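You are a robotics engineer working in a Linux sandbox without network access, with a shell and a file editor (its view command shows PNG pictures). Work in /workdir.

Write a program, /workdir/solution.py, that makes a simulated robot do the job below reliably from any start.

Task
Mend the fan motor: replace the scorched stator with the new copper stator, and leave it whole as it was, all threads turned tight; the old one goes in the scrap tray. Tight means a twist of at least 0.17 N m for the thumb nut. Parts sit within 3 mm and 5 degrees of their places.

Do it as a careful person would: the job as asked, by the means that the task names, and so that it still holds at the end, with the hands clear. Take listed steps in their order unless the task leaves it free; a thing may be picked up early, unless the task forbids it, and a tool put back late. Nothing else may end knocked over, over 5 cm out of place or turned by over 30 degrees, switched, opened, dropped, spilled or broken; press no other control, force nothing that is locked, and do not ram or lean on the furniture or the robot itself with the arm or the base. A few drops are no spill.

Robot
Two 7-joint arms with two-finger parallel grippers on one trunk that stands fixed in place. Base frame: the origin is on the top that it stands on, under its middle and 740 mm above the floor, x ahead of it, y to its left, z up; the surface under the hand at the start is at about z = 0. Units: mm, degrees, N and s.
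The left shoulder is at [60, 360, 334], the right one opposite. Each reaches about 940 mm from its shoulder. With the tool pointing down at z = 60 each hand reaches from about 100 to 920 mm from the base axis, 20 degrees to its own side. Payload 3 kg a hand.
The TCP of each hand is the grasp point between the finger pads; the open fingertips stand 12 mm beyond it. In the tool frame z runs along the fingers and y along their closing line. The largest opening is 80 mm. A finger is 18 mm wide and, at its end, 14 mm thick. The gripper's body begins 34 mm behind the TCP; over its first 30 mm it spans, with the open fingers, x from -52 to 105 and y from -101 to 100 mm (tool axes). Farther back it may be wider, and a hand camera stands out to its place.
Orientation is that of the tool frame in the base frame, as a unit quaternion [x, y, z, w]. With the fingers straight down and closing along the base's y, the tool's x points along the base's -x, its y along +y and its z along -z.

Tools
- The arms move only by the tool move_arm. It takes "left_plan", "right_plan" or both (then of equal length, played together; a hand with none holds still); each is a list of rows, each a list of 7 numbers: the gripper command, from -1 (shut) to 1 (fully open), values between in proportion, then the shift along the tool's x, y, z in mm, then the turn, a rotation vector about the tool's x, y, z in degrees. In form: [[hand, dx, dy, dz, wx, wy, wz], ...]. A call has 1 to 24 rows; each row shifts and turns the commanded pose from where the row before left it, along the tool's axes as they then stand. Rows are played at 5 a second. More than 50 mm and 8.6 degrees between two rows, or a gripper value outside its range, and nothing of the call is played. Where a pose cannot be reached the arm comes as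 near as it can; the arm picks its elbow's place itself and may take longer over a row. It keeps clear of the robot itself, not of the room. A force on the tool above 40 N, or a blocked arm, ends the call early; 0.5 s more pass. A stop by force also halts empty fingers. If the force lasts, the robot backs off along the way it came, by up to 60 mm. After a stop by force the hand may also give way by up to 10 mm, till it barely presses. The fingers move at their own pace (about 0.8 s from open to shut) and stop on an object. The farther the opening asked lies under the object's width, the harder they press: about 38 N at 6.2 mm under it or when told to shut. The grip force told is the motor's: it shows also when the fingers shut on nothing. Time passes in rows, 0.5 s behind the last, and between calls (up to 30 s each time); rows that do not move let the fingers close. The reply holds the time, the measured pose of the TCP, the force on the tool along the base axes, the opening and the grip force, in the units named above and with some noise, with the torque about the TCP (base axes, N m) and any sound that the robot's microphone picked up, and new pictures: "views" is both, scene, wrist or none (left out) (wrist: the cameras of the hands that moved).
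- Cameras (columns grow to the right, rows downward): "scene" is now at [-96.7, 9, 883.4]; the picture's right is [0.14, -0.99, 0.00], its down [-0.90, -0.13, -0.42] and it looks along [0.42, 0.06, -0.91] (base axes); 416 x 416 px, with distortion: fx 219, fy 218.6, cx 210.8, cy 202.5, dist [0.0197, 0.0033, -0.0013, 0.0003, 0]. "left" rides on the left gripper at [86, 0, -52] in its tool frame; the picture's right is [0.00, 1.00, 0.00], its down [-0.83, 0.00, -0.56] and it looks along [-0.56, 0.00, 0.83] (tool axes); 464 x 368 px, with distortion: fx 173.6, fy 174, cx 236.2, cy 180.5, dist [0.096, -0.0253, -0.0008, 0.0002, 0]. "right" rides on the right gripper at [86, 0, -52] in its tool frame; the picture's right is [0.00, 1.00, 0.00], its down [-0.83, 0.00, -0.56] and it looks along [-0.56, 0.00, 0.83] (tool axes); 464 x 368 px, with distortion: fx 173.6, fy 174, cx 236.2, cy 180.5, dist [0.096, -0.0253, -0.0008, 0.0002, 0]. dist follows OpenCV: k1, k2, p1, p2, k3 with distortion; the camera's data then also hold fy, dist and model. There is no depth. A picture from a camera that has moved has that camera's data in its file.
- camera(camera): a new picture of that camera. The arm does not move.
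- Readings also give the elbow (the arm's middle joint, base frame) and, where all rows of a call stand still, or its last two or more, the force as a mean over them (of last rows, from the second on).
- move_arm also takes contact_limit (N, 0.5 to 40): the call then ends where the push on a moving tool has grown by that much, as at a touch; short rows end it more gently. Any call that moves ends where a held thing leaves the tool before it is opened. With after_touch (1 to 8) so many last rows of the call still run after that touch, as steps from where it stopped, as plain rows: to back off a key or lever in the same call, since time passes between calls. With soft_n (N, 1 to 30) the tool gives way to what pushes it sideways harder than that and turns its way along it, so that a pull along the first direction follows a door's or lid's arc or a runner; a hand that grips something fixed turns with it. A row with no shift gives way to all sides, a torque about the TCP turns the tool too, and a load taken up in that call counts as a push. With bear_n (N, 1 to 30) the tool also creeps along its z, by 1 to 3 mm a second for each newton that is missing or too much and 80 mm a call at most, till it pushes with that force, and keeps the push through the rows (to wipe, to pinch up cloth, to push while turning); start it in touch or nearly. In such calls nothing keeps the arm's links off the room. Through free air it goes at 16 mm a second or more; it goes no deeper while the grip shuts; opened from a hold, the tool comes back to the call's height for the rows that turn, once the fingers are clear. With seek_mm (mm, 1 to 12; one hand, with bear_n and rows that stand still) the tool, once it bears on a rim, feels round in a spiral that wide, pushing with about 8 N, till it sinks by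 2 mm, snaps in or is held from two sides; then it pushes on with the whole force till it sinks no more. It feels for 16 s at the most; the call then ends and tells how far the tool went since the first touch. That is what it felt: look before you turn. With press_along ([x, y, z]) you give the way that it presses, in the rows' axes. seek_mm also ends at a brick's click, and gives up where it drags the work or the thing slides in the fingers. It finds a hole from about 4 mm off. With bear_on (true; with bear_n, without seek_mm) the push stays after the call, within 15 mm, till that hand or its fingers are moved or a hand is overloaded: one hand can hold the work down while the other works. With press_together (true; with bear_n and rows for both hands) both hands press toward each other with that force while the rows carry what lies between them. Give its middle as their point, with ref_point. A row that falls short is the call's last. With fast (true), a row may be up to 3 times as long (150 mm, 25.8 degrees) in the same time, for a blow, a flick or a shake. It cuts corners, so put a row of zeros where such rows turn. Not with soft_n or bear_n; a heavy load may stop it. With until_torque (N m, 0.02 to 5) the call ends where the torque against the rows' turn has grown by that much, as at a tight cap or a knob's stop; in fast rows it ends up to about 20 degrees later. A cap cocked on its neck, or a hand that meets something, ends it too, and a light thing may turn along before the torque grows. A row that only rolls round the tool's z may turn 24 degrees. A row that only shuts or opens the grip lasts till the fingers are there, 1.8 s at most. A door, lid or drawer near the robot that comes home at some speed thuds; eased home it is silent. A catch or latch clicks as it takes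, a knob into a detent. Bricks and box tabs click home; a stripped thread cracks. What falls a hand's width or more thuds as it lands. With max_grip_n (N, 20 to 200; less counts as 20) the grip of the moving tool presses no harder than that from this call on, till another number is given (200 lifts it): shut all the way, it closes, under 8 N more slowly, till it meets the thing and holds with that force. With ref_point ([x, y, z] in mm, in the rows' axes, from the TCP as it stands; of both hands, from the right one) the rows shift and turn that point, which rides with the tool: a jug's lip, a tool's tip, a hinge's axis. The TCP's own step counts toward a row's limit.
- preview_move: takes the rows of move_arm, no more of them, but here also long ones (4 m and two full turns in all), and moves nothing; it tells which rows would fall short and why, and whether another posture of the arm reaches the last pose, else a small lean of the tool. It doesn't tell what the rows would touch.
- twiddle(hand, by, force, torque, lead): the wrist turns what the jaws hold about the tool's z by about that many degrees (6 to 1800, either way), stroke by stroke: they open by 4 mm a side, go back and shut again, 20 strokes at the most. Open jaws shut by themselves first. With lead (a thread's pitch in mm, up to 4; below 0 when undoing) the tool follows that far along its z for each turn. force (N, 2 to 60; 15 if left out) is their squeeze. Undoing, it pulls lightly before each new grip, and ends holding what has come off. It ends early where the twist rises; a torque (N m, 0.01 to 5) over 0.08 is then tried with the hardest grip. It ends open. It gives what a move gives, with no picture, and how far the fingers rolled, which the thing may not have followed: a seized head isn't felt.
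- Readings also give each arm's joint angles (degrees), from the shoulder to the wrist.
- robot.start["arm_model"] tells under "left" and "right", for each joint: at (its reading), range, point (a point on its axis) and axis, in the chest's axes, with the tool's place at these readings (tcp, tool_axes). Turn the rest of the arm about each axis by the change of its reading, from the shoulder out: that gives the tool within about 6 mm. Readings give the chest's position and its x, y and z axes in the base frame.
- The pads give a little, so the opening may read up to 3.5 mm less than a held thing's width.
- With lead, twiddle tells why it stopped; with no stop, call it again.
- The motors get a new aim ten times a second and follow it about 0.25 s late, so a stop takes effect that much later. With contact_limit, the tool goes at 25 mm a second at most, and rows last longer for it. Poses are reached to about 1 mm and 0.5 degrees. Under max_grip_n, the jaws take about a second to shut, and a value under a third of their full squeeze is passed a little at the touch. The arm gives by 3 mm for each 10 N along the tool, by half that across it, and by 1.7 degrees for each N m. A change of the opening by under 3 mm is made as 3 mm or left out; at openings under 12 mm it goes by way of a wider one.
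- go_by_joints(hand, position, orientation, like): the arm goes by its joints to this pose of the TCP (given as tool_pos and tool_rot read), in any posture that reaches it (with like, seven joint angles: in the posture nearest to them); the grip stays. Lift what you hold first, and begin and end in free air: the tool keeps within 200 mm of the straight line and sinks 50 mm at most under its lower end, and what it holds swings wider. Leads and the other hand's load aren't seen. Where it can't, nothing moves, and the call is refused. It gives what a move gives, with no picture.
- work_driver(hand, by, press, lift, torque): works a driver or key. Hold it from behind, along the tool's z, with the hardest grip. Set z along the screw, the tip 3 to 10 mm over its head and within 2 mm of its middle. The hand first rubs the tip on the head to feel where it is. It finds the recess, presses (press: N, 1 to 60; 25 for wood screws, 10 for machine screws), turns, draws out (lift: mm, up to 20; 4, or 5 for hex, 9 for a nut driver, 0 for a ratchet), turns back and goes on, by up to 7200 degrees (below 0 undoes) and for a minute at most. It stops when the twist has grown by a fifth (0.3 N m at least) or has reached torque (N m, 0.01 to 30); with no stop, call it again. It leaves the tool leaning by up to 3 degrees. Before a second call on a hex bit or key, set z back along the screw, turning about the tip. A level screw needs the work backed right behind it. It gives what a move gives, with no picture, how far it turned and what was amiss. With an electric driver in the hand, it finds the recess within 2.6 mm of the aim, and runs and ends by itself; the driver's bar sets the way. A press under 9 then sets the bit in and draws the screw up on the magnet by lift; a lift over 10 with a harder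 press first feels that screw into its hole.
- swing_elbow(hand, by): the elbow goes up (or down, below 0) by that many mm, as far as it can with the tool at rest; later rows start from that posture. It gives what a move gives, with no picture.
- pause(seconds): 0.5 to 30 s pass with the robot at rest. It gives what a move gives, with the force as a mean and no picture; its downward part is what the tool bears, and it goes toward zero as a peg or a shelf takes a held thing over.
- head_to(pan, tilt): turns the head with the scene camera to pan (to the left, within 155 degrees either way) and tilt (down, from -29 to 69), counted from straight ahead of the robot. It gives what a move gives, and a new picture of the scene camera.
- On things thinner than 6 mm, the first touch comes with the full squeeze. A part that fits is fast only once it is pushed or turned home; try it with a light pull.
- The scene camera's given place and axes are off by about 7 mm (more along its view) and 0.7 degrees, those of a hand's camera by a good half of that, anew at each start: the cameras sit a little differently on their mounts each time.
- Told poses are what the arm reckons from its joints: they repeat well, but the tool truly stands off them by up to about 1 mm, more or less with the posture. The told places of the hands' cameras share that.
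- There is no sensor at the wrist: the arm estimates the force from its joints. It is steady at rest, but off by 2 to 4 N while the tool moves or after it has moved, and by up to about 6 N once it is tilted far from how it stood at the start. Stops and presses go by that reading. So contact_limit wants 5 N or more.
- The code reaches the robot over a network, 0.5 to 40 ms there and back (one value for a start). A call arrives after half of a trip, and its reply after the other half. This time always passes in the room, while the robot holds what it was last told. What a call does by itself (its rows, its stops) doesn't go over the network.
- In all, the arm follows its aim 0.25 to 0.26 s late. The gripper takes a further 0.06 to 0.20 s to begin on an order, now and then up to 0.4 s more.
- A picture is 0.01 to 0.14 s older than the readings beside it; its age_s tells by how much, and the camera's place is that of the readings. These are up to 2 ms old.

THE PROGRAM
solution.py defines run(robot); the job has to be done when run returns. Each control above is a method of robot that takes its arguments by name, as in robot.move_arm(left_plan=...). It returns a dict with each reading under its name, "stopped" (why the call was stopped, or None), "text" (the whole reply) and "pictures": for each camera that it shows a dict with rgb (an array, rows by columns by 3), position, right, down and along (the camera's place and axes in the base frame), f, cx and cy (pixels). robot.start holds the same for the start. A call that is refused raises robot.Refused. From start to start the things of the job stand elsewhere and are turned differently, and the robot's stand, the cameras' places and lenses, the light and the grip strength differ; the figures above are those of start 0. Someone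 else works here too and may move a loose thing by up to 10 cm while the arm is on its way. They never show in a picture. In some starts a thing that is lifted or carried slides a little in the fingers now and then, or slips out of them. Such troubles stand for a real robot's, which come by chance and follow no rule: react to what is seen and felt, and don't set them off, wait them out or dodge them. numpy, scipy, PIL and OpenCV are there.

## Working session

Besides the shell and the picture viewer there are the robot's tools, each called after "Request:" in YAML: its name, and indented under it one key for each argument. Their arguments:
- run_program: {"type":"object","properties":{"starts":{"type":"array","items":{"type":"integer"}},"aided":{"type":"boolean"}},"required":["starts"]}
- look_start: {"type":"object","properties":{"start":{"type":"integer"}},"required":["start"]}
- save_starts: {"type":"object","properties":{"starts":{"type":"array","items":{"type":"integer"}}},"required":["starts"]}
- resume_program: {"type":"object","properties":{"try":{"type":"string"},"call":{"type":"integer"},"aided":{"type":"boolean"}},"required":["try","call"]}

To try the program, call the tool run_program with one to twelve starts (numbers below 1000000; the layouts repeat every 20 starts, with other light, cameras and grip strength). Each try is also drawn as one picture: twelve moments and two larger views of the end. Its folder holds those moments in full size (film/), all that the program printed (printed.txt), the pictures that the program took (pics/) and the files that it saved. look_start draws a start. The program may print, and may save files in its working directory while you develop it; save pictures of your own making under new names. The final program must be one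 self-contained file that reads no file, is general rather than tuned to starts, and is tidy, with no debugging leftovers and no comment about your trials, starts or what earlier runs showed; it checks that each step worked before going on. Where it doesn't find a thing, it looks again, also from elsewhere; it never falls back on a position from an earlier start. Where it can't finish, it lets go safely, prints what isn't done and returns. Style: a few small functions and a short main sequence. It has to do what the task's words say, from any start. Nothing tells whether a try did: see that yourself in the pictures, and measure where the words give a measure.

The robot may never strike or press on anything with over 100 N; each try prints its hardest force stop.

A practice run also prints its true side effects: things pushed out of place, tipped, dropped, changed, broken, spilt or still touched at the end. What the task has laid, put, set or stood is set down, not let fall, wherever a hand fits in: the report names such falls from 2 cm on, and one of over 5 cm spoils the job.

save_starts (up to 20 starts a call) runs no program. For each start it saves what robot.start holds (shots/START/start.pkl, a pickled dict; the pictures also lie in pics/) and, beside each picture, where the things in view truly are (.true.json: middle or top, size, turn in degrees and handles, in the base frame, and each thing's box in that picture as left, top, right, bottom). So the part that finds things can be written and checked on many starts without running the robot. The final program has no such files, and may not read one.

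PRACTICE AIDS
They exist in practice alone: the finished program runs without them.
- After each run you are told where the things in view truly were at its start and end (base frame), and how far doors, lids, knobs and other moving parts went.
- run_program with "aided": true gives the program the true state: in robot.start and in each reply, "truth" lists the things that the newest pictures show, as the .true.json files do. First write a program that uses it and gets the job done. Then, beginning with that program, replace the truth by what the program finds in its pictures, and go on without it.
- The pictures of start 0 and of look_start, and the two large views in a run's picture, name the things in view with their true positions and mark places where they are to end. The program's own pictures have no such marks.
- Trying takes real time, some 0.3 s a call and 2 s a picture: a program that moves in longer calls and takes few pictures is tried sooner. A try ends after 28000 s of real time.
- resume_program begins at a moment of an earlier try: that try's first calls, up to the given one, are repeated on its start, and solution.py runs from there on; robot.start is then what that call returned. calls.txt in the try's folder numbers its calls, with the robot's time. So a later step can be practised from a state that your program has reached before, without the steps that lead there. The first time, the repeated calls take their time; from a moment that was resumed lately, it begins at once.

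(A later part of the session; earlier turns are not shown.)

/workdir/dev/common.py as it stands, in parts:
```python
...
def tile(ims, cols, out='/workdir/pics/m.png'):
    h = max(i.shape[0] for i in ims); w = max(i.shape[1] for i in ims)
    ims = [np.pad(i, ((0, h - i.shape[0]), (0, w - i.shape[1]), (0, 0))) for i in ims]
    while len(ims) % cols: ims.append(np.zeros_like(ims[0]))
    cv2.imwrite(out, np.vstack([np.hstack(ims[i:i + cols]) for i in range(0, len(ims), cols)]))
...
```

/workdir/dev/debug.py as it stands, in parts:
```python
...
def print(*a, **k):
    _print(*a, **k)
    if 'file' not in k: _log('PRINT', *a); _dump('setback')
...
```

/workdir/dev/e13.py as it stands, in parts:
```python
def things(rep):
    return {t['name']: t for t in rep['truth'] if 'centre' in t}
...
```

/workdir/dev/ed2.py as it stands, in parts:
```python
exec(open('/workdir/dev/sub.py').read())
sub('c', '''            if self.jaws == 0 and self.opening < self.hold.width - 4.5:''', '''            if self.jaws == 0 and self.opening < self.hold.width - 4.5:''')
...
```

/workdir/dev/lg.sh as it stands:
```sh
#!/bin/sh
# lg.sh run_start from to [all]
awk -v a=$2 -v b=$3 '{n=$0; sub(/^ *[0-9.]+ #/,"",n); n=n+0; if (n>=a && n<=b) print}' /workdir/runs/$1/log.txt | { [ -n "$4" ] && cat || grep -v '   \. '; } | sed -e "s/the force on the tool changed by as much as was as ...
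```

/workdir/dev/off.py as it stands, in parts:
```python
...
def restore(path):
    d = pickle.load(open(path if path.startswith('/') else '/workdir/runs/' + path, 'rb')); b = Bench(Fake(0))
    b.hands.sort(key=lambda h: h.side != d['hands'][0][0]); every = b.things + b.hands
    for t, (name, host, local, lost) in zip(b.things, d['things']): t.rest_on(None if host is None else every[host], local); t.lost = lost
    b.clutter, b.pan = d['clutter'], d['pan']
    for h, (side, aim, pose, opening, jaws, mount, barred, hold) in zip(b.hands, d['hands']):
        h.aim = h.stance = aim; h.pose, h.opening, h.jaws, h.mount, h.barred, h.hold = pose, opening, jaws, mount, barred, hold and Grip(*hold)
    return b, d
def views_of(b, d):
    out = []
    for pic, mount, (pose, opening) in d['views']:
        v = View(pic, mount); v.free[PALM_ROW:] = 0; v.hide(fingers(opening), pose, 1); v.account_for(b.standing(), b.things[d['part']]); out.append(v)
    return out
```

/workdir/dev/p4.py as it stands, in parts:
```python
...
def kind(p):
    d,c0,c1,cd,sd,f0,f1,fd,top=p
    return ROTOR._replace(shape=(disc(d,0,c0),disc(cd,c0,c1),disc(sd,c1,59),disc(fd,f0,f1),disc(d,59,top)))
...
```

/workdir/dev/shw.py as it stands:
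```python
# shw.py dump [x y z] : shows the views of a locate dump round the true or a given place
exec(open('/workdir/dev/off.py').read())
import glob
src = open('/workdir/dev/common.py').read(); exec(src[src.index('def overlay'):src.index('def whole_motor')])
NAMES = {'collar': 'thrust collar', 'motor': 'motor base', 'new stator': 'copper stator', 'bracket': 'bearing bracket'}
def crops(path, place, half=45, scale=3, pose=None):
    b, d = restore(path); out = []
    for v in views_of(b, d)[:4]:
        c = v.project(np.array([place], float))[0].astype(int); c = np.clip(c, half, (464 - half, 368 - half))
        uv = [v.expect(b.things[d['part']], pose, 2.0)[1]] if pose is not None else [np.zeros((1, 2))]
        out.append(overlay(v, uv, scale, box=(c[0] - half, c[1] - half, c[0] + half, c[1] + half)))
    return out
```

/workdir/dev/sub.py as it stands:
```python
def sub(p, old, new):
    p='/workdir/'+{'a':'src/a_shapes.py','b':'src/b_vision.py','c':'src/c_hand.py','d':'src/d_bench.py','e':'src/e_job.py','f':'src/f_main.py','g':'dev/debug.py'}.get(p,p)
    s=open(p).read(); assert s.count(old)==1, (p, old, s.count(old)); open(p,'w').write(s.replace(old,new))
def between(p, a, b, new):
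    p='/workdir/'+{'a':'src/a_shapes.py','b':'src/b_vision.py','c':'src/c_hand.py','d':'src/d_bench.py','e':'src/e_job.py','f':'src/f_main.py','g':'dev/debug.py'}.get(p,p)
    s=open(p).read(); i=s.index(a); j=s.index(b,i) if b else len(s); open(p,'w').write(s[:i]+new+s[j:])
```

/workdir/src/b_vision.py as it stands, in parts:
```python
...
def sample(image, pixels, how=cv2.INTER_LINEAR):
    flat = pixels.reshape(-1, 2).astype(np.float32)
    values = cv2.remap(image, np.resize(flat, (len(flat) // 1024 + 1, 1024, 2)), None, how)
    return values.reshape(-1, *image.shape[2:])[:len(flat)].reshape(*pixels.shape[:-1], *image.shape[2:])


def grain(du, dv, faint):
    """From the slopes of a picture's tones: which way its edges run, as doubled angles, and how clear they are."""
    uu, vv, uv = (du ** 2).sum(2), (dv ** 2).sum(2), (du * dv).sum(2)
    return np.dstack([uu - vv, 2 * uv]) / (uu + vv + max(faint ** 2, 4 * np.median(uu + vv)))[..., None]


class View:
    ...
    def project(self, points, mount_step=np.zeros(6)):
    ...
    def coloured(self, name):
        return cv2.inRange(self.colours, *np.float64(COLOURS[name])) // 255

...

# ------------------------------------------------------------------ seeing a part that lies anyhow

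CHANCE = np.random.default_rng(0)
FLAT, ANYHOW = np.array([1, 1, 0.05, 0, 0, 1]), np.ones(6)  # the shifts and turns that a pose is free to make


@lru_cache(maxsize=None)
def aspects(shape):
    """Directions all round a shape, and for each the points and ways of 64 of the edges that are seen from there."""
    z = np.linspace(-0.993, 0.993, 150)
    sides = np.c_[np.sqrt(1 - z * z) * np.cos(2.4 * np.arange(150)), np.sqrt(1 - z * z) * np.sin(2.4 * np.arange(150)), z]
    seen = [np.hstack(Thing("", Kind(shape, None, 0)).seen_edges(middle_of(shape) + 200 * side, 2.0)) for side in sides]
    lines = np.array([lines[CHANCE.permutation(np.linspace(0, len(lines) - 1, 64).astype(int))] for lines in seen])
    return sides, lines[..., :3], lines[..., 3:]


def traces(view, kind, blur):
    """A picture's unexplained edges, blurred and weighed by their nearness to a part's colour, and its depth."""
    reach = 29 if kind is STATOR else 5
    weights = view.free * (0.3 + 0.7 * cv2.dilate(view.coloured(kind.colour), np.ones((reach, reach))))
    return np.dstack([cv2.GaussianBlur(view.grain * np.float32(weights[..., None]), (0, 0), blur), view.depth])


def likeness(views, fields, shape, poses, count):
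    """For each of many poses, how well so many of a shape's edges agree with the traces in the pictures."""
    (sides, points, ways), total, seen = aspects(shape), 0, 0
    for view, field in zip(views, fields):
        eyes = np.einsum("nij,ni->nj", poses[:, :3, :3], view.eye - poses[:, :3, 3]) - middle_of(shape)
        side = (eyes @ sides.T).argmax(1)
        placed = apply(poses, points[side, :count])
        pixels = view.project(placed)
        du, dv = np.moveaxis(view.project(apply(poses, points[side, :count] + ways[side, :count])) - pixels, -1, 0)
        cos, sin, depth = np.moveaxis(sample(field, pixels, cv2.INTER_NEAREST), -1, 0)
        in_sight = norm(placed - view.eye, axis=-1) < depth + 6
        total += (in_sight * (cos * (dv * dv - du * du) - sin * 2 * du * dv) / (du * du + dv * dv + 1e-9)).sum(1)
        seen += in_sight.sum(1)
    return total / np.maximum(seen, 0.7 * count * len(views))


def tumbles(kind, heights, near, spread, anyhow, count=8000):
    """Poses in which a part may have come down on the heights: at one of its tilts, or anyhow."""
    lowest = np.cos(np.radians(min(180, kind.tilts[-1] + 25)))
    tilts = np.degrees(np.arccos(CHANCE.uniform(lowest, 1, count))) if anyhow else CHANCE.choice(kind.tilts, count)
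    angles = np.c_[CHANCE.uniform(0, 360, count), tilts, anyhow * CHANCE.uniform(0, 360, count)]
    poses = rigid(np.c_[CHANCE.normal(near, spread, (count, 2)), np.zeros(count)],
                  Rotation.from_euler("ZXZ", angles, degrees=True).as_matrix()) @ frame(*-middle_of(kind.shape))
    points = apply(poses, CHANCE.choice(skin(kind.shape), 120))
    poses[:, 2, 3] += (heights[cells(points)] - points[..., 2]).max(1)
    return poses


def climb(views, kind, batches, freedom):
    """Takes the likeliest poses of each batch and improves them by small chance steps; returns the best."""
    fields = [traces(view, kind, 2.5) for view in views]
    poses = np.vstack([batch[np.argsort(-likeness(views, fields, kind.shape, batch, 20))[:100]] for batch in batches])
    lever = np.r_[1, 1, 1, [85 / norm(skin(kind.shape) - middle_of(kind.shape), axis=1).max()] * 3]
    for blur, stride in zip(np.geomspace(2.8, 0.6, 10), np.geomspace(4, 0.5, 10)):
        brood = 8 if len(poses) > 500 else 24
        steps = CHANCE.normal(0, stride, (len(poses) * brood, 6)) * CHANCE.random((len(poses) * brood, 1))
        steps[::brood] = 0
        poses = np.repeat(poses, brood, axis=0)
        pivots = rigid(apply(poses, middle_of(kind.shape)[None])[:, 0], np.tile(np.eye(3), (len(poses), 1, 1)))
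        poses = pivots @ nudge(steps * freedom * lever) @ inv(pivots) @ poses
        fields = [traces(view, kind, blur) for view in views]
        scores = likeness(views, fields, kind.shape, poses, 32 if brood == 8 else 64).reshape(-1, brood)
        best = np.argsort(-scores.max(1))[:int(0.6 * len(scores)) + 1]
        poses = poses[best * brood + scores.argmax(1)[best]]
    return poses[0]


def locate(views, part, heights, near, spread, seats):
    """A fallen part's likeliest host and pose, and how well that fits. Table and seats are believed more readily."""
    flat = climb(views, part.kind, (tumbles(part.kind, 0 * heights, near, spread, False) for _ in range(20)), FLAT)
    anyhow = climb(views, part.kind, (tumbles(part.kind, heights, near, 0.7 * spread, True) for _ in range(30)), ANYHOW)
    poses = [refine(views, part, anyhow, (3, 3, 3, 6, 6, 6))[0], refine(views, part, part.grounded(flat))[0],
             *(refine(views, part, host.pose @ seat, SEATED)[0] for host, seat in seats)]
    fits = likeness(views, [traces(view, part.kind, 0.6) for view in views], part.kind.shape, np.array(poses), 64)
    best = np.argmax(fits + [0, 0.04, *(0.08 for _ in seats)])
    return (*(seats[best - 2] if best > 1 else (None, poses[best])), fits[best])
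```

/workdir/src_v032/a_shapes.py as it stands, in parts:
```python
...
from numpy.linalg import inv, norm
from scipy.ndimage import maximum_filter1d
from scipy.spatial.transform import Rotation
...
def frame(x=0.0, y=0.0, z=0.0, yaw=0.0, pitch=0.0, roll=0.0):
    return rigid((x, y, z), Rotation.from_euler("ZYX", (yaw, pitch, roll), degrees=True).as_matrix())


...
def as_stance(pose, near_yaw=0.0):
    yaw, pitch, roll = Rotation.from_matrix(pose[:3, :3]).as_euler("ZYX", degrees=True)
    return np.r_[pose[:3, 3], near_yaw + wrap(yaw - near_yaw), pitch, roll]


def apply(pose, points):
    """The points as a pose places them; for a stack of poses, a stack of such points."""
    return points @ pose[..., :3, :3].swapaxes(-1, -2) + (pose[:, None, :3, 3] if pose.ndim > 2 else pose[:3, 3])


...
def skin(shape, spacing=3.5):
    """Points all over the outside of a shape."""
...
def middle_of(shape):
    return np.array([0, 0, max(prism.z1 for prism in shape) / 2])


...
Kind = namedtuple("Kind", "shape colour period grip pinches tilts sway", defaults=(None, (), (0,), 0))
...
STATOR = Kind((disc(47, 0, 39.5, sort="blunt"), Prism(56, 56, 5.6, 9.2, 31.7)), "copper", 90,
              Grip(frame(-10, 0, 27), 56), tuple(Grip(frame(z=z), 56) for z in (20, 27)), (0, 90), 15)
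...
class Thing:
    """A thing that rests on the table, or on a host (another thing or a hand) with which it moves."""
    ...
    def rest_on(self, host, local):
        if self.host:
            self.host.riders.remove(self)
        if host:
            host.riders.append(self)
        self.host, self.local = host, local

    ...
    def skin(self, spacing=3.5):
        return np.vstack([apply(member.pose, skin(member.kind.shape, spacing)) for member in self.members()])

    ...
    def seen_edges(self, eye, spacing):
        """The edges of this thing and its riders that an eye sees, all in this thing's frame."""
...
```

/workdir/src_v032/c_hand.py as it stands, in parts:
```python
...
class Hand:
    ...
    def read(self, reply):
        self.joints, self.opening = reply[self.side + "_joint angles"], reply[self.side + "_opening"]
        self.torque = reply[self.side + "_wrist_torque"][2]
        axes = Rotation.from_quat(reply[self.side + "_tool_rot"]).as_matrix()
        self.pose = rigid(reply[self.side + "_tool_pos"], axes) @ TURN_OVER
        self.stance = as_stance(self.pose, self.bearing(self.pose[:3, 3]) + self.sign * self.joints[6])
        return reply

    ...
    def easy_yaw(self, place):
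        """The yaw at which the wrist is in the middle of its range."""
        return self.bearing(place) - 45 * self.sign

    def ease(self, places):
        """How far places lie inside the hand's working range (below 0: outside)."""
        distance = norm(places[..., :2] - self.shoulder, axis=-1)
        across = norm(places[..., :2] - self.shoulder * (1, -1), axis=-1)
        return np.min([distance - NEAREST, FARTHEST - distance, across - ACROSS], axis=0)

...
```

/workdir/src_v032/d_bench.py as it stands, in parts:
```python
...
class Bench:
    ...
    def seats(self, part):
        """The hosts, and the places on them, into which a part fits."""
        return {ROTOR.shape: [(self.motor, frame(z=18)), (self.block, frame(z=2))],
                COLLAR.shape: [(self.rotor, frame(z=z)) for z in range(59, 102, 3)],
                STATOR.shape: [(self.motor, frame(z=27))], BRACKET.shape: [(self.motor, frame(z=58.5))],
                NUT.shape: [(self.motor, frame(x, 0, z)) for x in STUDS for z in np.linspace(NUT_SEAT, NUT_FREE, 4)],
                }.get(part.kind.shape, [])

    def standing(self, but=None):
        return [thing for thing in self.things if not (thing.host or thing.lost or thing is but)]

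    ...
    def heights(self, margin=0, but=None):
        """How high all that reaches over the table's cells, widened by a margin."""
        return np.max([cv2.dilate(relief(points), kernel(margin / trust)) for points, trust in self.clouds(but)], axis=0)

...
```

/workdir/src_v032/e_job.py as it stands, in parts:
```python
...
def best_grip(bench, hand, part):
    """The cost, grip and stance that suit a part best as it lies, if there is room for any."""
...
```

View /workdir/pics/m.png

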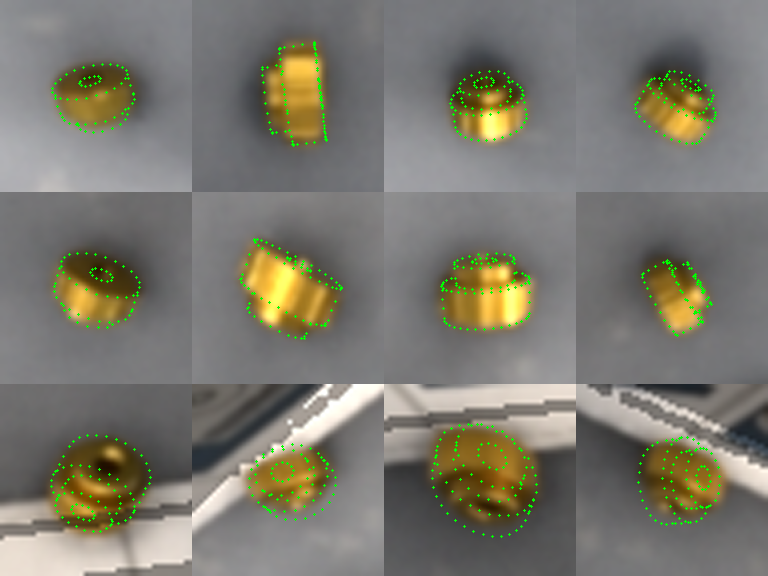

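```bash
cd /workdir && rm /tmp/patch.py && python3 - <<'E'
exec(open('dev/sub.py').read())
between('b', '@lru_cache(maxsize=None)\ndef aspects', 'def tumbles', '''@lru_cache(maxsize=None)
def aspects(shape, contour):
    """For each of the sides, the points and ways of 64 of a shape's edges that show there, or of its contour."""
    found = []
    for side in SIDES:
        points, ways = Thing("", Kind(shape, None, 0)).seen_edges(middle_of(shape) + 200 * side, 2.0)
        flat = np.float32(points @ null_space(side[None]))
        inward = np.array([cv2.pointPolygonTest(cv2.convexHull(flat), point, True) for point in flat.tolist()])
        lines = np.c_[points, ways][inward < (0.8 if contour else np.inf)]
        found.append(lines[CHANCE.permutation(np.linspace(0, len(lines) - 1, 64).astype(int))])
    return np.split(np.array(found), 2, axis=-1)


def traces(views, kind, blur):
    """The pictures' unexplained edges near a part's colour, blurred; for shiny brass also the colour's contours."""
    found, reach = [], 29 if kind is STATOR else 5
    for view in views:
        mask = np.float32(view.coloured(kind.colour))
        layers = [view.grain * (0.3 + 0.7 * cv2.dilate(mask, np.ones((reach, reach))))[..., None]]
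        if kind.colour == "brass":
            mask = cv2.GaussianBlur(mask, (0, 0), 0.8) ** 2
            layers.append(grain(*(cv2.Scharr(mask, -1, k, 1 - k)[..., None] / 32 for k in (1, 0)), 0.1))
        for contour, lines in enumerate(layers):
            field = np.dstack([cv2.GaussianBlur(lines * view.free[..., None], (0, 0), blur), view.depth])
            found.append((view, field, *aspects(kind.shape, contour)))
    return found


def likeness(layers, shape, poses, count):
    """For each of many poses, how well so many of a shape's edges agree with the traces in the pictures."""
    total, seen = 0, 0
    for view, field, points, ways in layers:
        eyes = np.einsum("nij,ni->nj", poses[:, :3, :3], view.eye - poses[:, :3, 3]) - middle_of(shape)
        side = (eyes @ SIDES.T).argmax(1)
        placed = apply(poses, points[side, :count])
        pixels = view.project(placed)
        du, dv = np.moveaxis(view.project(apply(poses, points[side, :count] + ways[side, :count])) - pixels, -1, 0)
        cos, sin, depth = np.moveaxis(sample(field, pixels, cv2.INTER_NEAREST), -1, 0)
        in_sight = norm(placed - view.eye, axis=-1) < depth + 6
        total += (in_sight * (cos * (dv * dv - du * du) - sin * 2 * du * dv) / (du * du + dv * dv + 1e-9)).sum(1)
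        seen += in_sight.sum(1)
    return total / np.maximum(seen, 0.7 * count * len(layers))


''')
sub('b', '''FLAT, ANYHOW =''', '''SIDES = np.array([frame(yaw=137.5 * k, pitch=np.degrees(np.arcsin(z)))[:3, 0]
                  for k, z in enumerate(np.linspace(-0.993, 0.993, 150))])  # directions spread evenly all round
FLAT, ANYHOW =''')
sub('b', '''    fields = [traces(view, kind, 2.5) for view in views]
    poses = np.vstack([batch[np.argsort(-likeness(views, fields, kind.shape, batch, 20))[:100]] for batch in batches])
''', '''    layers = traces(views, kind, 2.5)
    poses = np.vstack([batch[np.argsort(-likeness(layers, kind.shape, batch, 20))[:100]] for batch in batches])
''')
sub('b', '''        fields = [traces(view, kind, blur) for view in views]
        scores = likeness(views, fields, kind.shape, poses, 32 if brood == 8 else 64).reshape(-1, brood)
''', '''        scores = likeness(traces(views, kind, blur), kind.shape, poses, 32 if brood == 8 else 64).reshape(-1, brood)
''')
sub('b', '''    fits = likeness(views, [traces(view, part.kind, 0.6) for view in views], part.kind.shape, np.array(poses), 64)
''', '''    fits = likeness(traces(views, part.kind, 0.6), part.kind.shape, np.array(poses), 64)
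''')
sub('a', 'from scipy.ndimage import', 'from scipy.linalg import null_space\nfrom scipy.ndimage import')
E
export OMP_NUM_THREADS=1 OPENBLAS_NUM_THREADS=1; time python3 dev/t50.py 'thumb nut,collar' 4
```

```text
032_start0/loc70_0201        thumb nut v4 fit 0.80 -      tilt   0 | true tilt   0 z   7 err [ 0.  -0.  -2.4] off 1  24s
032_start0/loc70_0318        thumb nut v4 fit 0.80 -      tilt   0 | true tilt   0 z   7 err [ 0.4  0.7 -1.8] off 61  24s
032_start0/loc70_0439        thumb nut v4 fit 0.84 -      tilt   0 | true tilt   0 z   7 err [ 0.5 -0.2 -1.5] off 0  22s
032_start16/loc70_0522       collar    v4 fit 0.50 rotor  tilt   0 | true tilt   0 z  66 err [ 0.3 -1.6 -0.7] off 2  23s
032_start19/loc70_0297       thumb nut v4 fit 0.11 -      tilt  33 | true tilt   0 z 102 err [ 0.9 -1.7 -1. ] off 96  23s
032_start2/loc70_0136        thumb nut v4 fit 0.58 -      tilt  90 | true tilt  90 z  11 err [-0.9  0.3 -0.5] off 76  22s
032_start2/loc70_0185        thumb nut v4 fit 0.48 -      tilt   0 | true tilt  90 z  11 err [-3.6 -2.6 -4. ] off 0  23s
032_start4/loc70_0112        thumb nut v4 fit 0.84 -      tilt   0 | true tilt   0 z   7 err [-0.3 -0.6 -1. ] off 103  24s
032_start4/loc70_0151        thumb nut v4 fit 0.84 -      tilt   0 | true tilt   0 z   7 err [-0.1 -1.  -1.8] off 1  22s
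032_start4/loc70_0337        collar    v4 fit 0.76 -      tilt   0 | true tilt 180 z   5 err [ 0.  -1.2 -0.9] off 78  22s
032_start4/loc70_0676        thumb nut v4 fit 0.49 -      tilt  13 | true tilt  90 z  11 err [-2.2  1.5 -4.3] off 13  22s
032_start4/loc70_0707        thumb nut v4 fit 0.55 -      tilt   0 | true tilt  90 z  11 err [-3.5 -2.8 -3.4] off 3  23s
032_start4/loc70_0790        thumb nut v4 fit 0.52 -      tilt   0 | true tilt 126 z  13 err [ 2.7 -0.7 -5.3] off 59  23s
032_start6/loc70_0226        thumb nut v4 fit 0.81 -      tilt   0 | true tilt   0 z   7 err [ 0.9  0.2 -1. ] off 91  23s
032_start6/loc70_0266        thumb nut v4 fit 0.82 -      tilt   0 | true tilt   0 z   7 err [ 1.5 -0.2 -1. ] off 1  22s
032_start6/loc70_0350        collar    v4 fit 0.49 rotor  tilt   0 | true tilt   0 z  82 err [ 0.6 -0.4  0.6] off 1  23s
032_start0/loc70_0141        thumb nut v4 fit 0.75 -      tilt   0 | true tilt   0 z   7 err [ 0.1  0.2 -0. ] off 118  22s
032_start19/loc70_0649       thumb nut v4 fit 0.19 -      tilt  54 | true tilt   0 z 102 err [ 297.2 -594.8  -88.9] off 641  23s
032_start19/loc70_1065       thumb nut v4 fit 0.15 -      tilt  54 | true tilt   0 z 102 err [ 295.9 -590.4  -91.2] off 641  22s
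032_start4/loc70_1130        thumb nut v4 fit 0.06 -      tilt  54 | true tilt 126 z  13 err [-112.2 -531.6   -0.9] off 398  21s
real	3m49.881s
user	7m14.383s
sys	0m15.552s
```

```bash
cd /workdir && cat > /tmp/t3.py <<'E'
exec(open('/workdir/dev/shw.py').read())
np.set_printoptions(precision=2)
ims = []
for path, c, tilt in (('032_start4/loc70_0707.pkl', (199, 95, 11), 90), ('032_start2/loc70_0185.pkl', (164, 76, 11), 90)):
    b, d = restore(path); part = b.things[d['part']]; views = views_of(b, d)
    for tl in (0, tilt):
        kind = part.kind._replace(tilts=(tl,))
        pose = climb(views, kind, (tumbles(kind, 0 * b.heights(), c[:2], 4, False) for _ in range(2)), FLAT)
        f = traces(views, part.kind, 0.6)
        print(path, tl, apply(pose, middle_of(kind.shape)) - c, np.array([likeness([g], kind.shape, pose[None], 64)[0] for g in f]).reshape(-1, 2).T)
        ims += crops(path, c, 20, 6, pose)
tile(ims, 4)
E
python3 /tmp/t3.py
```

```text
032_start4/loc70_0707.pkl 0 [-2.15 -2.46 -3.96] [[0.67 0.61 0.63 0.56]
 [0.54 0.49 0.73 0.53]]
032_start4/loc70_0707.pkl 90 [ 0.25 -1.35  0.52] [[0.61 0.55 0.38 0.43]
 [0.57 0.41 0.65 0.57]]
032_start2/loc70_0185.pkl 0 [-2.95 -1.89 -3.78] [[0.44 0.41 0.6  0.55]
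 [0.44 0.44 0.44 0.75]]
032_start2/loc70_0185.pkl 90 [-0.89  0.09  0.65] [[0.61 0.33 0.61 0.47]
 [0.42 0.32 0.47 0.72]]
```

View /workdir/pics/m.png

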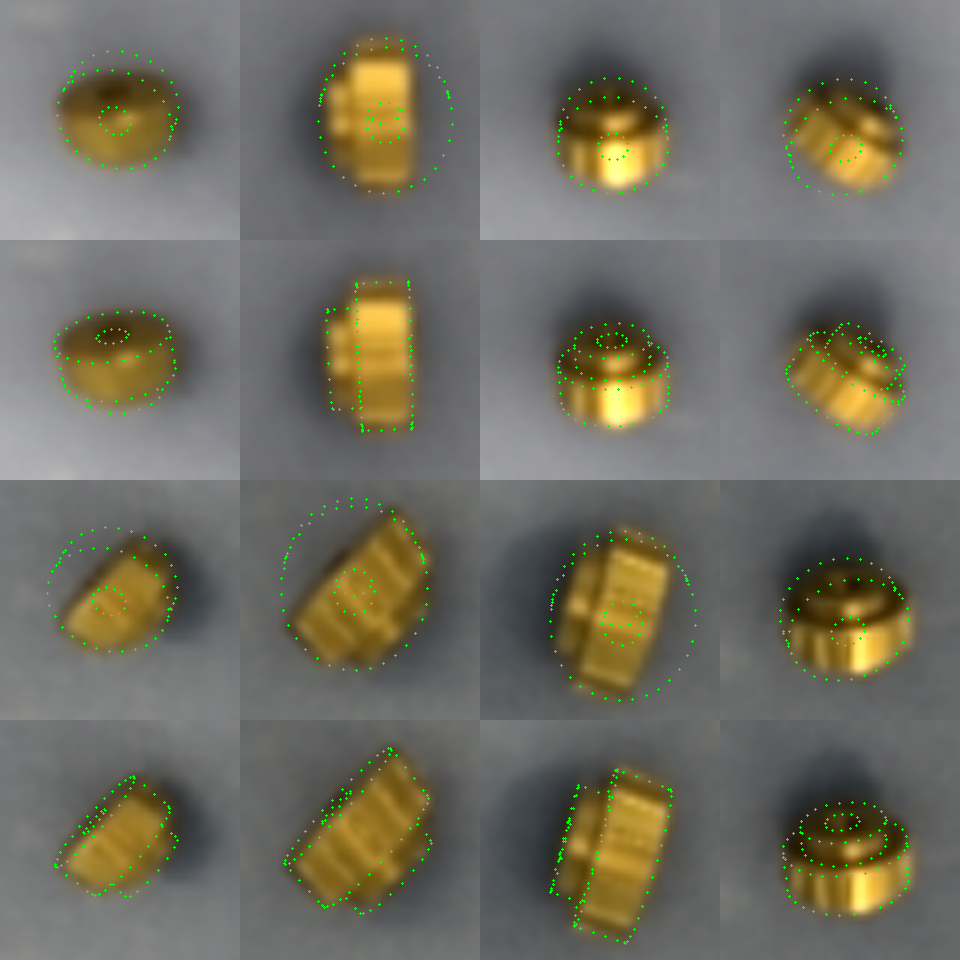

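```bash
cd /workdir && python3 - <<'E'
exec(open('dev/sub.py').read())
old = open('src_v032/b_vision.py').read(); cur = open('src/b_vision.py').read()
m = '# ------------------------------------------------------------------ seeing a part that lies anyhow'
open('src/b_vision.py', 'w').write(old)
sub('a', 'from scipy.linalg import null_space\n', '')
between('b', 'def traces(', 'def likeness', '''def traces(view, kind, blur):
    """Layers of a picture: its unexplained edges near a part's colour, where no brass part can be, and its depth."""
    mask, reach = view.coloured(kind.colour), 29 if kind is STATOR else 5
    weights = 0.3 + 0.7 * cv2.dilate(mask, np.ones((reach, reach)))
    bare = (kind.colour == "brass") * (1 - cv2.dilate(mask, np.ones((3, 3))))
    layers = np.float32(np.dstack([view.grain * weights[..., None], bare]) * view.free[..., None])
    return np.dstack([cv2.GaussianBlur(layers, (0, 0), blur), view.depth])


''')
sub('b', 'cos, sin, depth = np', 'cos, sin, bare, depth = np')
sub('b', '''        total += (in_sight * (cos * (dv * dv - du * du) - sin * 2 * du * dv) / (du * du + dv * dv + 1e-9)).sum(1)
''', '''        along = (cos * (dv * dv - du * du) - sin * 2 * du * dv) / (du * du + dv * dv + 1e-9)
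        total += (in_sight * (along - 1.5 * bare)).sum(1)
''')
E
export OMP_NUM_THREADS=1 OPENBLAS_NUM_THREADS=1; time python3 dev/t50.py 'thumb nut,collar' 4
```

```text
032_start0/loc70_0201        thumb nut v4 fit 0.86 -      tilt   0 | true tilt   0 z   7 err [-0.  -0.  -2.3] off 1  14s
032_start0/loc70_0318        thumb nut v4 fit 0.86 -      tilt   0 | true tilt   0 z   7 err [ 0.4  0.7 -1.8] off 61  14s
032_start0/loc70_0439        thumb nut v4 fit 0.86 -      tilt   0 | true tilt   0 z   7 err [ 0.5 -0.2 -1.5] off 0  14s
032_start16/loc70_0522       collar    v4 fit 0.39 rotor  tilt   0 | true tilt   0 z  66 err [ 0.3 -1.6 -0.7] off 2  14s
032_start19/loc70_0297       thumb nut v4 fit -0.00 motor  tilt   0 | true tilt   0 z 102 err [ 73.5 -15.1  -0.5] off 96  14s
032_start2/loc70_0136        thumb nut v4 fit 0.52 -      tilt  87 | true tilt  90 z  11 err [-1.2  0.2 -0.3] off 76  14s
032_start2/loc70_0185        thumb nut v4 fit 0.16 -      tilt 148 | true tilt  90 z  11 err [-2.5 -1.5 -0.2] off 0  14s
032_start4/loc70_0112        thumb nut v4 fit 0.88 -      tilt   0 | true tilt   0 z   7 err [-0.3 -0.6 -1. ] off 103  13s
032_start4/loc70_0151        thumb nut v4 fit 0.87 -      tilt   0 | true tilt   0 z   7 err [-0.1 -1.1 -1.8] off 1  14s
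032_start4/loc70_0337        collar    v4 fit 0.79 -      tilt   0 | true tilt 180 z   5 err [ 0.  -1.2 -0.9] off 78  14s
032_start4/loc70_0676        thumb nut v4 fit 0.00 -      tilt  90 | true tilt  90 z  11 err [ 144.9 -198.3    0.7] off 13  15s
032_start4/loc70_0707        thumb nut v4 fit 0.47 -      tilt  89 | true tilt  90 z  11 err [ 0.3 -1.2 -1.3] off 3  15s
032_start4/loc70_0790        thumb nut v4 fit 0.31 -      tilt 180 | true tilt 126 z  13 err [ 2.8 -0.2 -4.5] off 59  15s
032_start6/loc70_0226        thumb nut v4 fit 0.84 -      tilt   0 | true tilt   0 z   7 err [ 0.8  0.2 -1. ] off 91  15s
032_start6/loc70_0266        thumb nut v4 fit 0.87 -      tilt   0 | true tilt   0 z   7 err [ 1.6 -0.2 -1. ] off 1  15s
032_start6/loc70_0350        collar    v4 fit 0.40 rotor  tilt   0 | true tilt   0 z  82 err [ 0.6 -0.4  0.6] off 1  15s
032_start0/loc70_0141        thumb nut v4 fit 0.71 -      tilt   0 | true tilt   0 z   7 err [0.1 0.  0.1] off 118  14s
032_start19/loc70_0649       thumb nut v4 fit 0.00 motor  tilt   0 | true tilt   0 z 102 err [-21.9  -4.2  -0.5] off 641  14s
032_start19/loc70_1065       thumb nut v4 fit 0.00 motor  tilt   0 | true tilt   0 z 102 err [-21.9  -4.2  -0.5] off 641  13s
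032_start4/loc70_1130        thumb nut v4 fit 0.00 motor  tilt   0 | true tilt 126 z  13 err [-91.9  66.1  88.6] off 398  13s
real	2m21.362s
user	4m23.669s
sys	0m13.798s
```

```bash
cd /workdir && python3 - <<'E'
exec(open('dev/sub.py').read())
between('b', 'def traces(', 'def tumbles', '''def traces(view, kind, blur):
    """Layers of a picture: its unexplained edges near a part's colour, where no brass part can be, and its depth."""
    mask, reach = view.coloured(kind.colour), 29 if kind is STATOR else 5
    weights = np.float32(view.free * (0.3 + 0.7 * cv2.dilate(mask, np.ones((reach, reach)))))
    bare = view.free * (kind.colour == "brass") * (cv2.GaussianBlur(np.float32(mask), (0, 0), blur + 0.3) < 0.1)
    return np.dstack([cv2.GaussianBlur(view.grain * weights[..., None], (0, 0), blur), bare, view.depth])


def likeness(views, fields, shape, poses, count):
    """For each of many poses, how well so many of a shape's edges agree with the traces in the pictures."""
    (sides, points, ways), total, stray, seen = aspects(shape), 0, 0, 0
    for view, field in zip(views, fields):
        eyes = np.einsum("nij,ni->nj", poses[:, :3, :3], view.eye - poses[:, :3, 3]) - middle_of(shape)
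        side = (eyes @ sides.T).argmax(1)
        placed = apply(poses, points[side, :count])
        pixels = view.project(placed)
        du, dv = np.moveaxis(view.project(apply(poses, points[side, :count] + ways[side, :count])) - pixels, -1, 0)
        cos, sin, bare, depth = np.moveaxis(sample(field, pixels, cv2.INTER_NEAREST), -1, 0)
        in_sight = norm(placed - view.eye, axis=-1) < depth + 6
        total += (in_sight * (cos * (dv * dv - du * du) - sin * 2 * du * dv) / (du * du + dv * dv + 1e-9)).sum(1)
        stray += (in_sight * bare).sum(1)
        seen += in_sight.sum(1)
    seen = np.maximum(seen, 0.7 * count * len(views))
    return total / seen * np.exp(-2 * stray / seen)


''')
E
export OMP_NUM_THREADS=1 OPENBLAS_NUM_THREADS=1; time python3 dev/t50.py 'thumb nut,collar' 4
```

```text
032_start0/loc70_0201        thumb nut v4 fit 0.87 -      tilt   0 | true tilt   0 z   7 err [-0.  -0.  -2.3] off 1  14s
032_start0/loc70_0318        thumb nut v4 fit 0.86 -      tilt   0 | true tilt   0 z   7 err [ 0.4  0.7 -1.8] off 61  14s
032_start0/loc70_0439        thumb nut v4 fit 0.88 -      tilt   0 | true tilt   0 z   7 err [ 0.5 -0.2 -1.4] off 0  14s
032_start16/loc70_0522       collar    v4 fit 0.44 rotor  tilt   0 | true tilt   0 z  66 err [ 0.3 -1.6 -0.7] off 2  15s
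032_start19/loc70_0297       thumb nut v4 fit 0.10 -      tilt 142 | true tilt   0 z 102 err [235.1 172.6 -77.4] off 96  15s
032_start2/loc70_0136        thumb nut v4 fit 0.55 -      tilt  90 | true tilt  90 z  11 err [-0.9  0.3 -0.5] off 76  15s
032_start2/loc70_0185        thumb nut v4 fit 0.50 -      tilt  94 | true tilt  90 z  11 err [-0.3  0.4 -0.7] off 0  14s
032_start4/loc70_0112        thumb nut v4 fit 0.90 -      tilt   0 | true tilt   0 z   7 err [-0.3 -0.6 -1. ] off 103  14s
032_start4/loc70_0151        thumb nut v4 fit 0.88 -      tilt   0 | true tilt   0 z   7 err [-0.1 -1.1 -1.7] off 1  14s
032_start4/loc70_0337        collar    v4 fit 0.80 -      tilt   0 | true tilt 180 z   5 err [ 0.  -1.2 -0.9] off 78  15s
032_start4/loc70_0676        thumb nut v4 fit 0.33 -      tilt  16 | true tilt  90 z  11 err [-1.8  0.8 -5.3] off 13  15s
032_start4/loc70_0707        thumb nut v4 fit 0.40 -      tilt 162 | true tilt  90 z  11 err [-1.4 -3.   0.9] off 3  14s
032_start4/loc70_0790        thumb nut v4 fit 0.42 -      tilt   0 | true tilt 126 z  13 err [ 2.7 -0.7 -5.3] off 59  15s
032_start6/loc70_0226        thumb nut v4 fit 0.84 -      tilt   0 | true tilt   0 z   7 err [ 0.9  0.2 -1. ] off 91  15s
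032_start6/loc70_0266        thumb nut v4 fit 0.89 -      tilt   0 | true tilt   0 z   7 err [ 1.6 -0.2 -1. ] off 1  14s
032_start6/loc70_0350        collar    v4 fit 0.44 rotor  tilt   0 | true tilt   0 z  82 err [ 0.6 -0.4  0.6] off 1  14s
032_start0/loc70_0141        thumb nut v4 fit 0.75 -      tilt   0 | true tilt   0 z   7 err [ 0.1  0.1 -0. ] off 118  15s
032_start19/loc70_0649       thumb nut v4 fit 0.13 -      tilt  37 | true tilt   0 z 102 err [ 262.3 -582.7  -53.3] off 641  14s
032_start19/loc70_1065       thumb nut v4 fit 0.15 -      tilt 141 | true tilt   0 z 102 err [ 263.1 -571.3  -43.7] off 641  14s
032_start4/loc70_1130        thumb nut v4 fit 0.00 motor  tilt   0 | true tilt 126 z  13 err [-91.9  66.1  88.6] off 398  14s
real	2m25.386s
user	4m31.080s
sys	0m14.054s
```

```bash
cd /workdir && cat > /tmp/patch.py <<'E'
import os
from scipy.linalg import null_space
W, KI, KO = [float(x) for x in os.environ.get('P', '1 0.9 1.2').split()]
@lru_cache(maxsize=None)
def contours(shape):
    out = []
    for side in aspects(shape)[0]:
        pts = skin(shape, 1.0); plane = null_space(side[None]); flat = (pts - middle_of(shape)) @ plane
        hull = cv2.convexHull(np.float32(flat))[:, 0]; hull = np.vstack([hull, hull[:1]])
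        s = np.r_[0, np.cumsum(norm(np.diff(hull, axis=0), axis=1))]; at = CHANCE.permutation(np.arange(32)) / 32 * s[-1]
        out.append(middle_of(shape) + np.c_[np.interp(at, s, hull[:, 0]), np.interp(at, s, hull[:, 1])] @ plane.T)
    return np.array(out)
def traces(view, kind, blur):
    mask, reach = view.coloured(kind.colour), 29 if kind is STATOR else 5
    weights = np.float32(view.free * (0.3 + 0.7 * cv2.dilate(mask, np.ones((reach, reach)))))
    return np.dstack([cv2.GaussianBlur(np.dstack([view.grain * weights[..., None], np.float32(mask * view.free)]), (0, 0), blur), view.depth])
def likeness(views, fields, shape, poses, count):
    (sides, points, ways), total, fill, seen = aspects(shape), 0, 0, 0
    for view, field in zip(views, fields):
        eyes = np.einsum("nij,ni->nj", poses[:, :3, :3], view.eye - poses[:, :3, 3]) - middle_of(shape)
        side = (eyes @ sides.T).argmax(1)
        placed = apply(poses, points[side, :count])
        pixels = view.project(placed)
        du, dv = np.moveaxis(view.project(apply(poses, points[side, :count] + ways[side, :count])) - pixels, -1, 0)
        cos, sin, _, depth = np.moveaxis(sample(field, pixels, cv2.INTER_NEAREST), -1, 0)
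        in_sight = norm(placed - view.eye, axis=-1) < depth + 6
        total += (in_sight * (cos * (dv * dv - du * du) - sin * 2 * du * dv) / (du * du + dv * dv + 1e-9)).sum(1)
        seen += in_sight.sum(1)
        rim = view.project(apply(poses, contours(shape)[side, :count // 2])); c = view.project(apply(poses, middle_of(shape)[None]))
        inner, outer = (sample(field[..., 2].copy(), c + k * (rim - c)).mean(1) for k in (KI, KO))
        fill += (inner - outer) * in_sight.sum(1)
    seen = np.maximum(seen, 0.7 * count * len(views))
    return (total + W * fill) / seen / (1 + W)
E
cat > /tmp/t3.py <<'E'
exec(open('/workdir/dev/shw.py').read())
exec(open('/tmp/patch.py').read())
np.set_printoptions(precision=2)
for path, c, tilt in (('032_start4/loc70_0707.pkl', (199, 95, 11), 90), ('032_start2/loc70_0185.pkl', (164, 76, 11), 90), ('032_start4/loc70_0676.pkl', (388, -53, 11), 90), ('032_start4/loc70_0790.pkl', (461, 58, 13), 126), ('032_start4/loc70_0151.pkl', None, 0)):
    b, d = restore(path); part = b.things[d['part']]; views = views_of(b, d); row = []
    for tl in (0, 54, 90, 126, 180):
        kind = part.kind._replace(tilts=(tl,))
        pose = climb(views, kind, (tumbles(kind, 0 * b.heights(), c[:2] if c else d['near'], 4, False, 2000) for _ in range(1)), FLAT)
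        f = [traces(v, part.kind, 0.6) for v in views]
        row.append(likeness(views, f, kind.shape, pose[None], 64)[0])
    print(path, tilt, np.array(row))
E
for p in '100 0.9 1.2' '100 0.8 1.3' '2 0.85 1.25'; do echo $p; P="$p" python3 /tmp/t3.py; done
```

```text
100 0.9 1.2
032_start4/loc70_0707.pkl 90 [0.68 0.66 0.8  0.65 0.51]
032_start2/loc70_0185.pkl 90 [0.67 0.66 0.85 0.63 0.52]
032_start4/loc70_0676.pkl 90 [0.62 0.67 0.84 0.63 0.49]
032_start4/loc70_0790.pkl 126 [0.69 0.74 0.75 0.79 0.58]
032_start4/loc70_0151.pkl 0 [0.94 0.89 0.71 0.84 0.85]
100 0.8 1.3
032_start4/loc70_0707.pkl 90 [0.84 0.86 0.97 0.84 0.72]
032_start2/loc70_0185.pkl 90 [0.76 0.78 0.97 0.78 0.69]
032_start4/loc70_0676.pkl 90 [0.8  0.86 0.97 0.81 0.68]
032_start4/loc70_0790.pkl 126 [0.84 0.9  0.92 0.93 0.78]
032_start4/loc70_0151.pkl 0 [1.   0.99 0.89 0.98 0.98]
2 0.85 1.25
032_start4/loc70_0707.pkl 90 [0.71 0.69 0.77 0.66 0.58]
032_start2/loc70_0185.pkl 90 [0.65 0.63 0.78 0.6  0.54]
032_start4/loc70_0676.pkl 90 [0.65 0.68 0.78 0.61 0.54]
032_start4/loc70_0790.pkl 126 [0.71 0.72 0.67 0.72 0.6 ]
032_start4/loc70_0151.pkl 0 [0.95 0.86 0.64 0.79 0.87]
```

```bash
cd /workdir && rm /tmp/patch.py && python3 - <<'E'
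exec(open('dev/sub.py').read())
sub('a', 'from scipy.ndimage import', 'from scipy.linalg import null_space\nfrom scipy.ndimage import')
between('b', 'FLAT, ANYHOW =', 'def tumbles', '''SIDES = np.array([frame(yaw=137.5 * k, pitch=np.degrees(np.arcsin(z)))[:3, 0]
                  for k, z in enumerate(np.linspace(-0.993, 0.993, 150))])  # directions spread evenly all round
FLAT, ANYHOW = np.array([1, 1, 0.05, 0, 0, 1]), np.ones(6)  # the shifts and turns that a pose is free to make


@lru_cache(maxsize=None)
def aspects(shape):
    """A shape as seen from each of the sides: 64 points on its edges, their ways, and 64 points round its contour."""
    found, middle = [], middle_of(shape)
    for side in SIDES:
        lines, plane = np.hstack(Thing("", Kind(shape, None, 0)).seen_edges(middle + 200 * side, 2.0)), null_space([side])
        hull = cv2.convexHull(np.float32((skin(shape, 2.0) - middle) @ plane))[:, 0]
        run = np.cumsum(norm(hull - np.roll(hull, 1, axis=0), axis=1))
        contour = np.array([np.interp(np.arange(64) / 64, run / run[-1], axis, period=1) for axis in hull.T])
        found.append(np.c_[lines[np.linspace(0, len(lines) - 1, 64).astype(int)], middle + (plane @ contour).T])
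    return np.split(CHANCE.permutation(found, axis=1), 3, axis=-1)


def traces(view, kind, blur):
    """Layers of a picture: its unexplained edges near a part's colour and that colour, blurred; and its depth."""
    mask, reach = view.coloured(kind.colour), 29 if kind is STATOR else 5
    weights = 0.3 + 0.7 * cv2.dilate(mask, np.ones((reach, reach)))
    layers = np.float32(np.dstack([view.grain * weights[..., None], mask]) * view.free[..., None])
    return np.dstack([cv2.GaussianBlur(layers, (0, 0), blur), view.depth])


def likeness(views, fields, kind, poses, count):
    """For each of many poses, how well so many of a part's edges agree with the traces in the pictures."""
    (points, ways, contours), middle, total, seen = aspects(kind.shape), middle_of(kind.shape), 0, 0
    for view, field in zip(views, fields):
        side = ((np.einsum("nij,ni->nj", poses[:, :3, :3], view.eye - poses[:, :3, 3]) - middle) @ SIDES.T).argmax(1)
        placed = apply(poses, points[side, :count])
        pixels = view.project(placed)
        du, dv = np.moveaxis(view.project(apply(poses, points[side, :count] + ways[side, :count])) - pixels, -1, 0)
        cos, sin, _, depth = np.moveaxis(sample(field, pixels, cv2.INTER_NEAREST), -1, 0)
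        agreement = (cos * (dv * dv - du * du) - sin * 2 * du * dv) / (du * du + dv * dv + 1e-9)
        if kind.colour == "brass":  # its shine makes false edges, so what counts most is that its colour fills it
            rim, centre = (view.project(apply(poses, local)) for local in (contours[side, :count], middle[None]))
            inner, outer = (sample(field, centre + scale * (rim - centre))[..., 2] for scale in (0.9, 1.2))
            agreement = (agreement + 3 * (inner - outer)) / 4
        in_sight = norm(placed - view.eye, axis=-1) < depth + 6
        total, seen = total + (in_sight * agreement).sum(1), seen + in_sight.sum(1)
    return total / np.maximum(seen, 0.7 * count * len(views))


''')
s = open('src/b_vision.py').read()
s = s.replace('likeness(views, fields, kind.shape,', 'likeness(views, fields, kind,').replace('for view in views], part.kind.shape, np.array', 'for view in views], part.kind, np.array')
open('src/b_vision.py', 'w').write(s)
E
export OMP_NUM_THREADS=1 OPENBLAS_NUM_THREADS=1; time python3 dev/t50.py 'thumb nut,collar' 8
```

```text
032_start0/loc70_0201        thumb nut v4 fit 0.86 -      tilt   0 | true tilt   0 z   7 err [-0.  -0.  -2.3] off 1  21s
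032_start0/loc70_0318        thumb nut v4 fit 0.91 -      tilt   0 | true tilt   0 z   7 err [ 0.4  0.7 -1.7] off 61  22s
032_start0/loc70_0439        thumb nut v4 fit 0.94 -      tilt   0 | true tilt   0 z   7 err [ 0.5 -0.2 -1.4] off 0  20s
032_start16/loc70_0522       collar    v4 fit 0.38 rotor  tilt   0 | true tilt   0 z  66 err [ 0.3 -1.6 -0.7] off 2  21s
032_start19/loc70_0297       thumb nut v4 fit 0.00 motor  tilt   0 | true tilt   0 z 102 err [ 73.5 -15.1   3.9] off 96  21s
032_start2/loc70_0136        thumb nut v4 fit 0.77 -      tilt  90 | true tilt  90 z  11 err [-0.9  0.3 -0.5] off 76  21s
032_start2/loc70_0185        thumb nut v4 fit 0.75 -      tilt  90 | true tilt  90 z  11 err [-0.8 -0.  -0.7] off 0  21s
032_start4/loc70_0112        thumb nut v4 fit 0.93 -      tilt   0 | true tilt   0 z   7 err [-0.3 -0.6 -1. ] off 103  20s
032_start4/loc70_0151        thumb nut v4 fit 0.92 -      tilt   0 | true tilt   0 z   7 err [-0.1 -1.  -1.8] off 1  20s
032_start4/loc70_0337        collar    v4 fit 0.75 -      tilt   0 | true tilt 180 z   5 err [-0.  -1.2 -0.9] off 78  20s
032_start4/loc70_0676        thumb nut v4 fit 0.74 -      tilt  89 | true tilt  90 z  11 err [-0.5 -0.9 -0.9] off 13  19s
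032_start4/loc70_0707        thumb nut v4 fit 0.70 -      tilt  90 | true tilt  90 z  11 err [ 0.6 -1.  -0.8] off 3  18s
032_start4/loc70_0790        thumb nut v4 fit 0.72 -      tilt 121 | true tilt 126 z  13 err [ 0.1 -0.4 -1. ] off 59  19s
032_start6/loc70_0226        thumb nut v4 fit 0.84 -      tilt   0 | true tilt   0 z   7 err [ 0.9  0.2 -1. ] off 91  18s
032_start6/loc70_0266        thumb nut v4 fit 0.90 -      tilt   0 | true tilt   0 z   7 err [ 1.5 -0.2 -1. ] off 1  20s
032_start6/loc70_0350        collar    v4 fit 0.36 rotor  tilt   0 | true tilt   0 z  82 err [ 0.6 -0.4  0.6] off 1  19s
032_start0/loc70_0141        thumb nut v4 fit 0.82 -      tilt   0 | true tilt   0 z   7 err [ 0.2  0.1 -0. ] off 118  19s
032_start19/loc70_0441       thumb nut v4 fit 0.20 -      tilt  90 | true tilt   0 z 102 err [ 226.1 -566.1  -91.2] off 641  20s
032_start19/loc70_0649       thumb nut v4 fit 0.25 -      tilt   0 | true tilt   0 z 102 err [ 225.4 -566.7  -94.1] off 641  19s
032_start19/loc70_0857       thumb nut v4 fit 0.26 -      tilt   0 | true tilt   0 z 102 err [ 225.4 -566.7  -94.5] off 641  19s
032_start19/loc70_1065       thumb nut v4 fit 0.25 -      tilt   0 | true tilt   0 z 102 err [ 225.3 -567.   -94.2] off 641  19s
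032_start4/loc70_0922        thumb nut v4 fit 0.00 motor  tilt   0 | true tilt 126 z  13 err [-91.8  66.3  89.2] off 398  18s
032_start4/loc70_1130        thumb nut v4 fit 0.00 motor  tilt   0 | true tilt 126 z  13 err [-91.9  66.1  88.6] off 398  18s
032_start4/loc70_1330        thumb nut v4 fit 0.00 motor  tilt   0 | true tilt 126 z  13 err [-92.3  66.3  89.2] off 398  18s
real	3m55.660s
user	7m23.492s
sys	0m20.815s
```

```bash
cd /workdir && cat > /tmp/t4.py <<'E'
exec(open('/workdir/dev/off.py').read())
b, d = restore('032_start12/loc70_0337.pkl'); part = b.bracket; h = b.hand
print([(t.name, as_stance(t.pose)[[0,1,3]].round().tolist()) for t in b.standing()])
host, local, fit = locate(views_of(b, d), part, cv2.erode(b.heights(), np.ones((2, 2))), d['near'], 25, b.seats(part))
part.lost = False; part.rest_on(None, local); print(as_stance(local), fit, h.ease(part.middle))
for yaw in range(0, 360, 30):
    part.local = frame(*apply(local, middle_of(part.kind.shape))[:2]) @ frame(yaw=yaw) @ frame(*-apply(local, middle_of(part.kind.shape))[:2]) @ local
    t = time.time(); c = best_grip(b, h, part)
    print(yaw, c and (round(c[0]), c[1].width, c[2].round(), round(h.easy_yaw(c[2]))), '%.1fs' % (time.time() - t))
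E
python3 /tmp/t4.py; dev/lg.sh 032_start12 307 317 all | grep preview | cut -c1-200 | head -5
```

```text
[('leaflet', [596.0, 151.0, -91.0]), ('scrap tray', [290.0, -169.0, -90.0]), ('motor', [357.0, 29.0, -82.0]), ('rotor block', [360.0, 271.0, -90.0]), ('new stator', [137.0, 231.0, -54.0]), ('thumb nut', [208.0, 21.0, 135.0]), ('thumb nut', [208.0, 84.0, 120.0])]
[ 513.4 -206.7   19.6 -120.2    0.    90. ] 0.539186515734138 167.98543246830104
0 (20, 26, array([ 469., -181.,   22.,  -30.,  -25.,    0.]), 69) 0.8s
30 (12, 26, array([ 462., -194.,   22.,  180.,   45.,   -0.]), 67) 0.8s
60 (12, 26, array([ 466., -210.,   22.,  210.,   45.,   -0.]), 65) 0.8s
90 (20, 26, array([ 479., -218.,   22.,   60.,  -25.,    0.]), 64) 0.8s
120 (20, 26, array([ 492., -222.,   22.,   90.,  -25.,    0.]), 63) 0.8s
150 (12, 26, array([ 507., -221.,   22.,  -60.,   45.,   -0.]), 62) 0.8s
180 (12, 26, array([ 519., -210.,   22.,  -30.,   45.,   -0.]), 63) 0.8s
210 (12, 26, array([ 523., -195.,   22.,   -0.,   45.,   -0.]), 65) 0.8s
240 (85, 8, array([ 467., -175.,   20.,   30.,    5.,   -0.]), 69) 0.8s
270 (85, 8, array([ 511., -220.,   20.,   60.,    5.,   -0.]), 62) 0.8s
300 (85, 8, array([ 521., -207.,   20.,   90.,    5.,   -0.]), 63) 0.8s
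330 (20, 26, array([ 479., -171.,   22.,  -60.,  -25.,    0.]), 69) 0.8s
 576.7 #309 preview row 1 2 3 (row 1: joint 7 at its end (1 is at the shoulder); short by 18.0 mm and 46.0 degrees; another posture of the arm reaches the last pose)
 576.7 #310 preview row 1 2 3 (row 1: joint 2 7 at its end (1 is at the shoulder); short by 19.0 mm and 45.0 degrees; another posture of the arm reaches the last pose)
```

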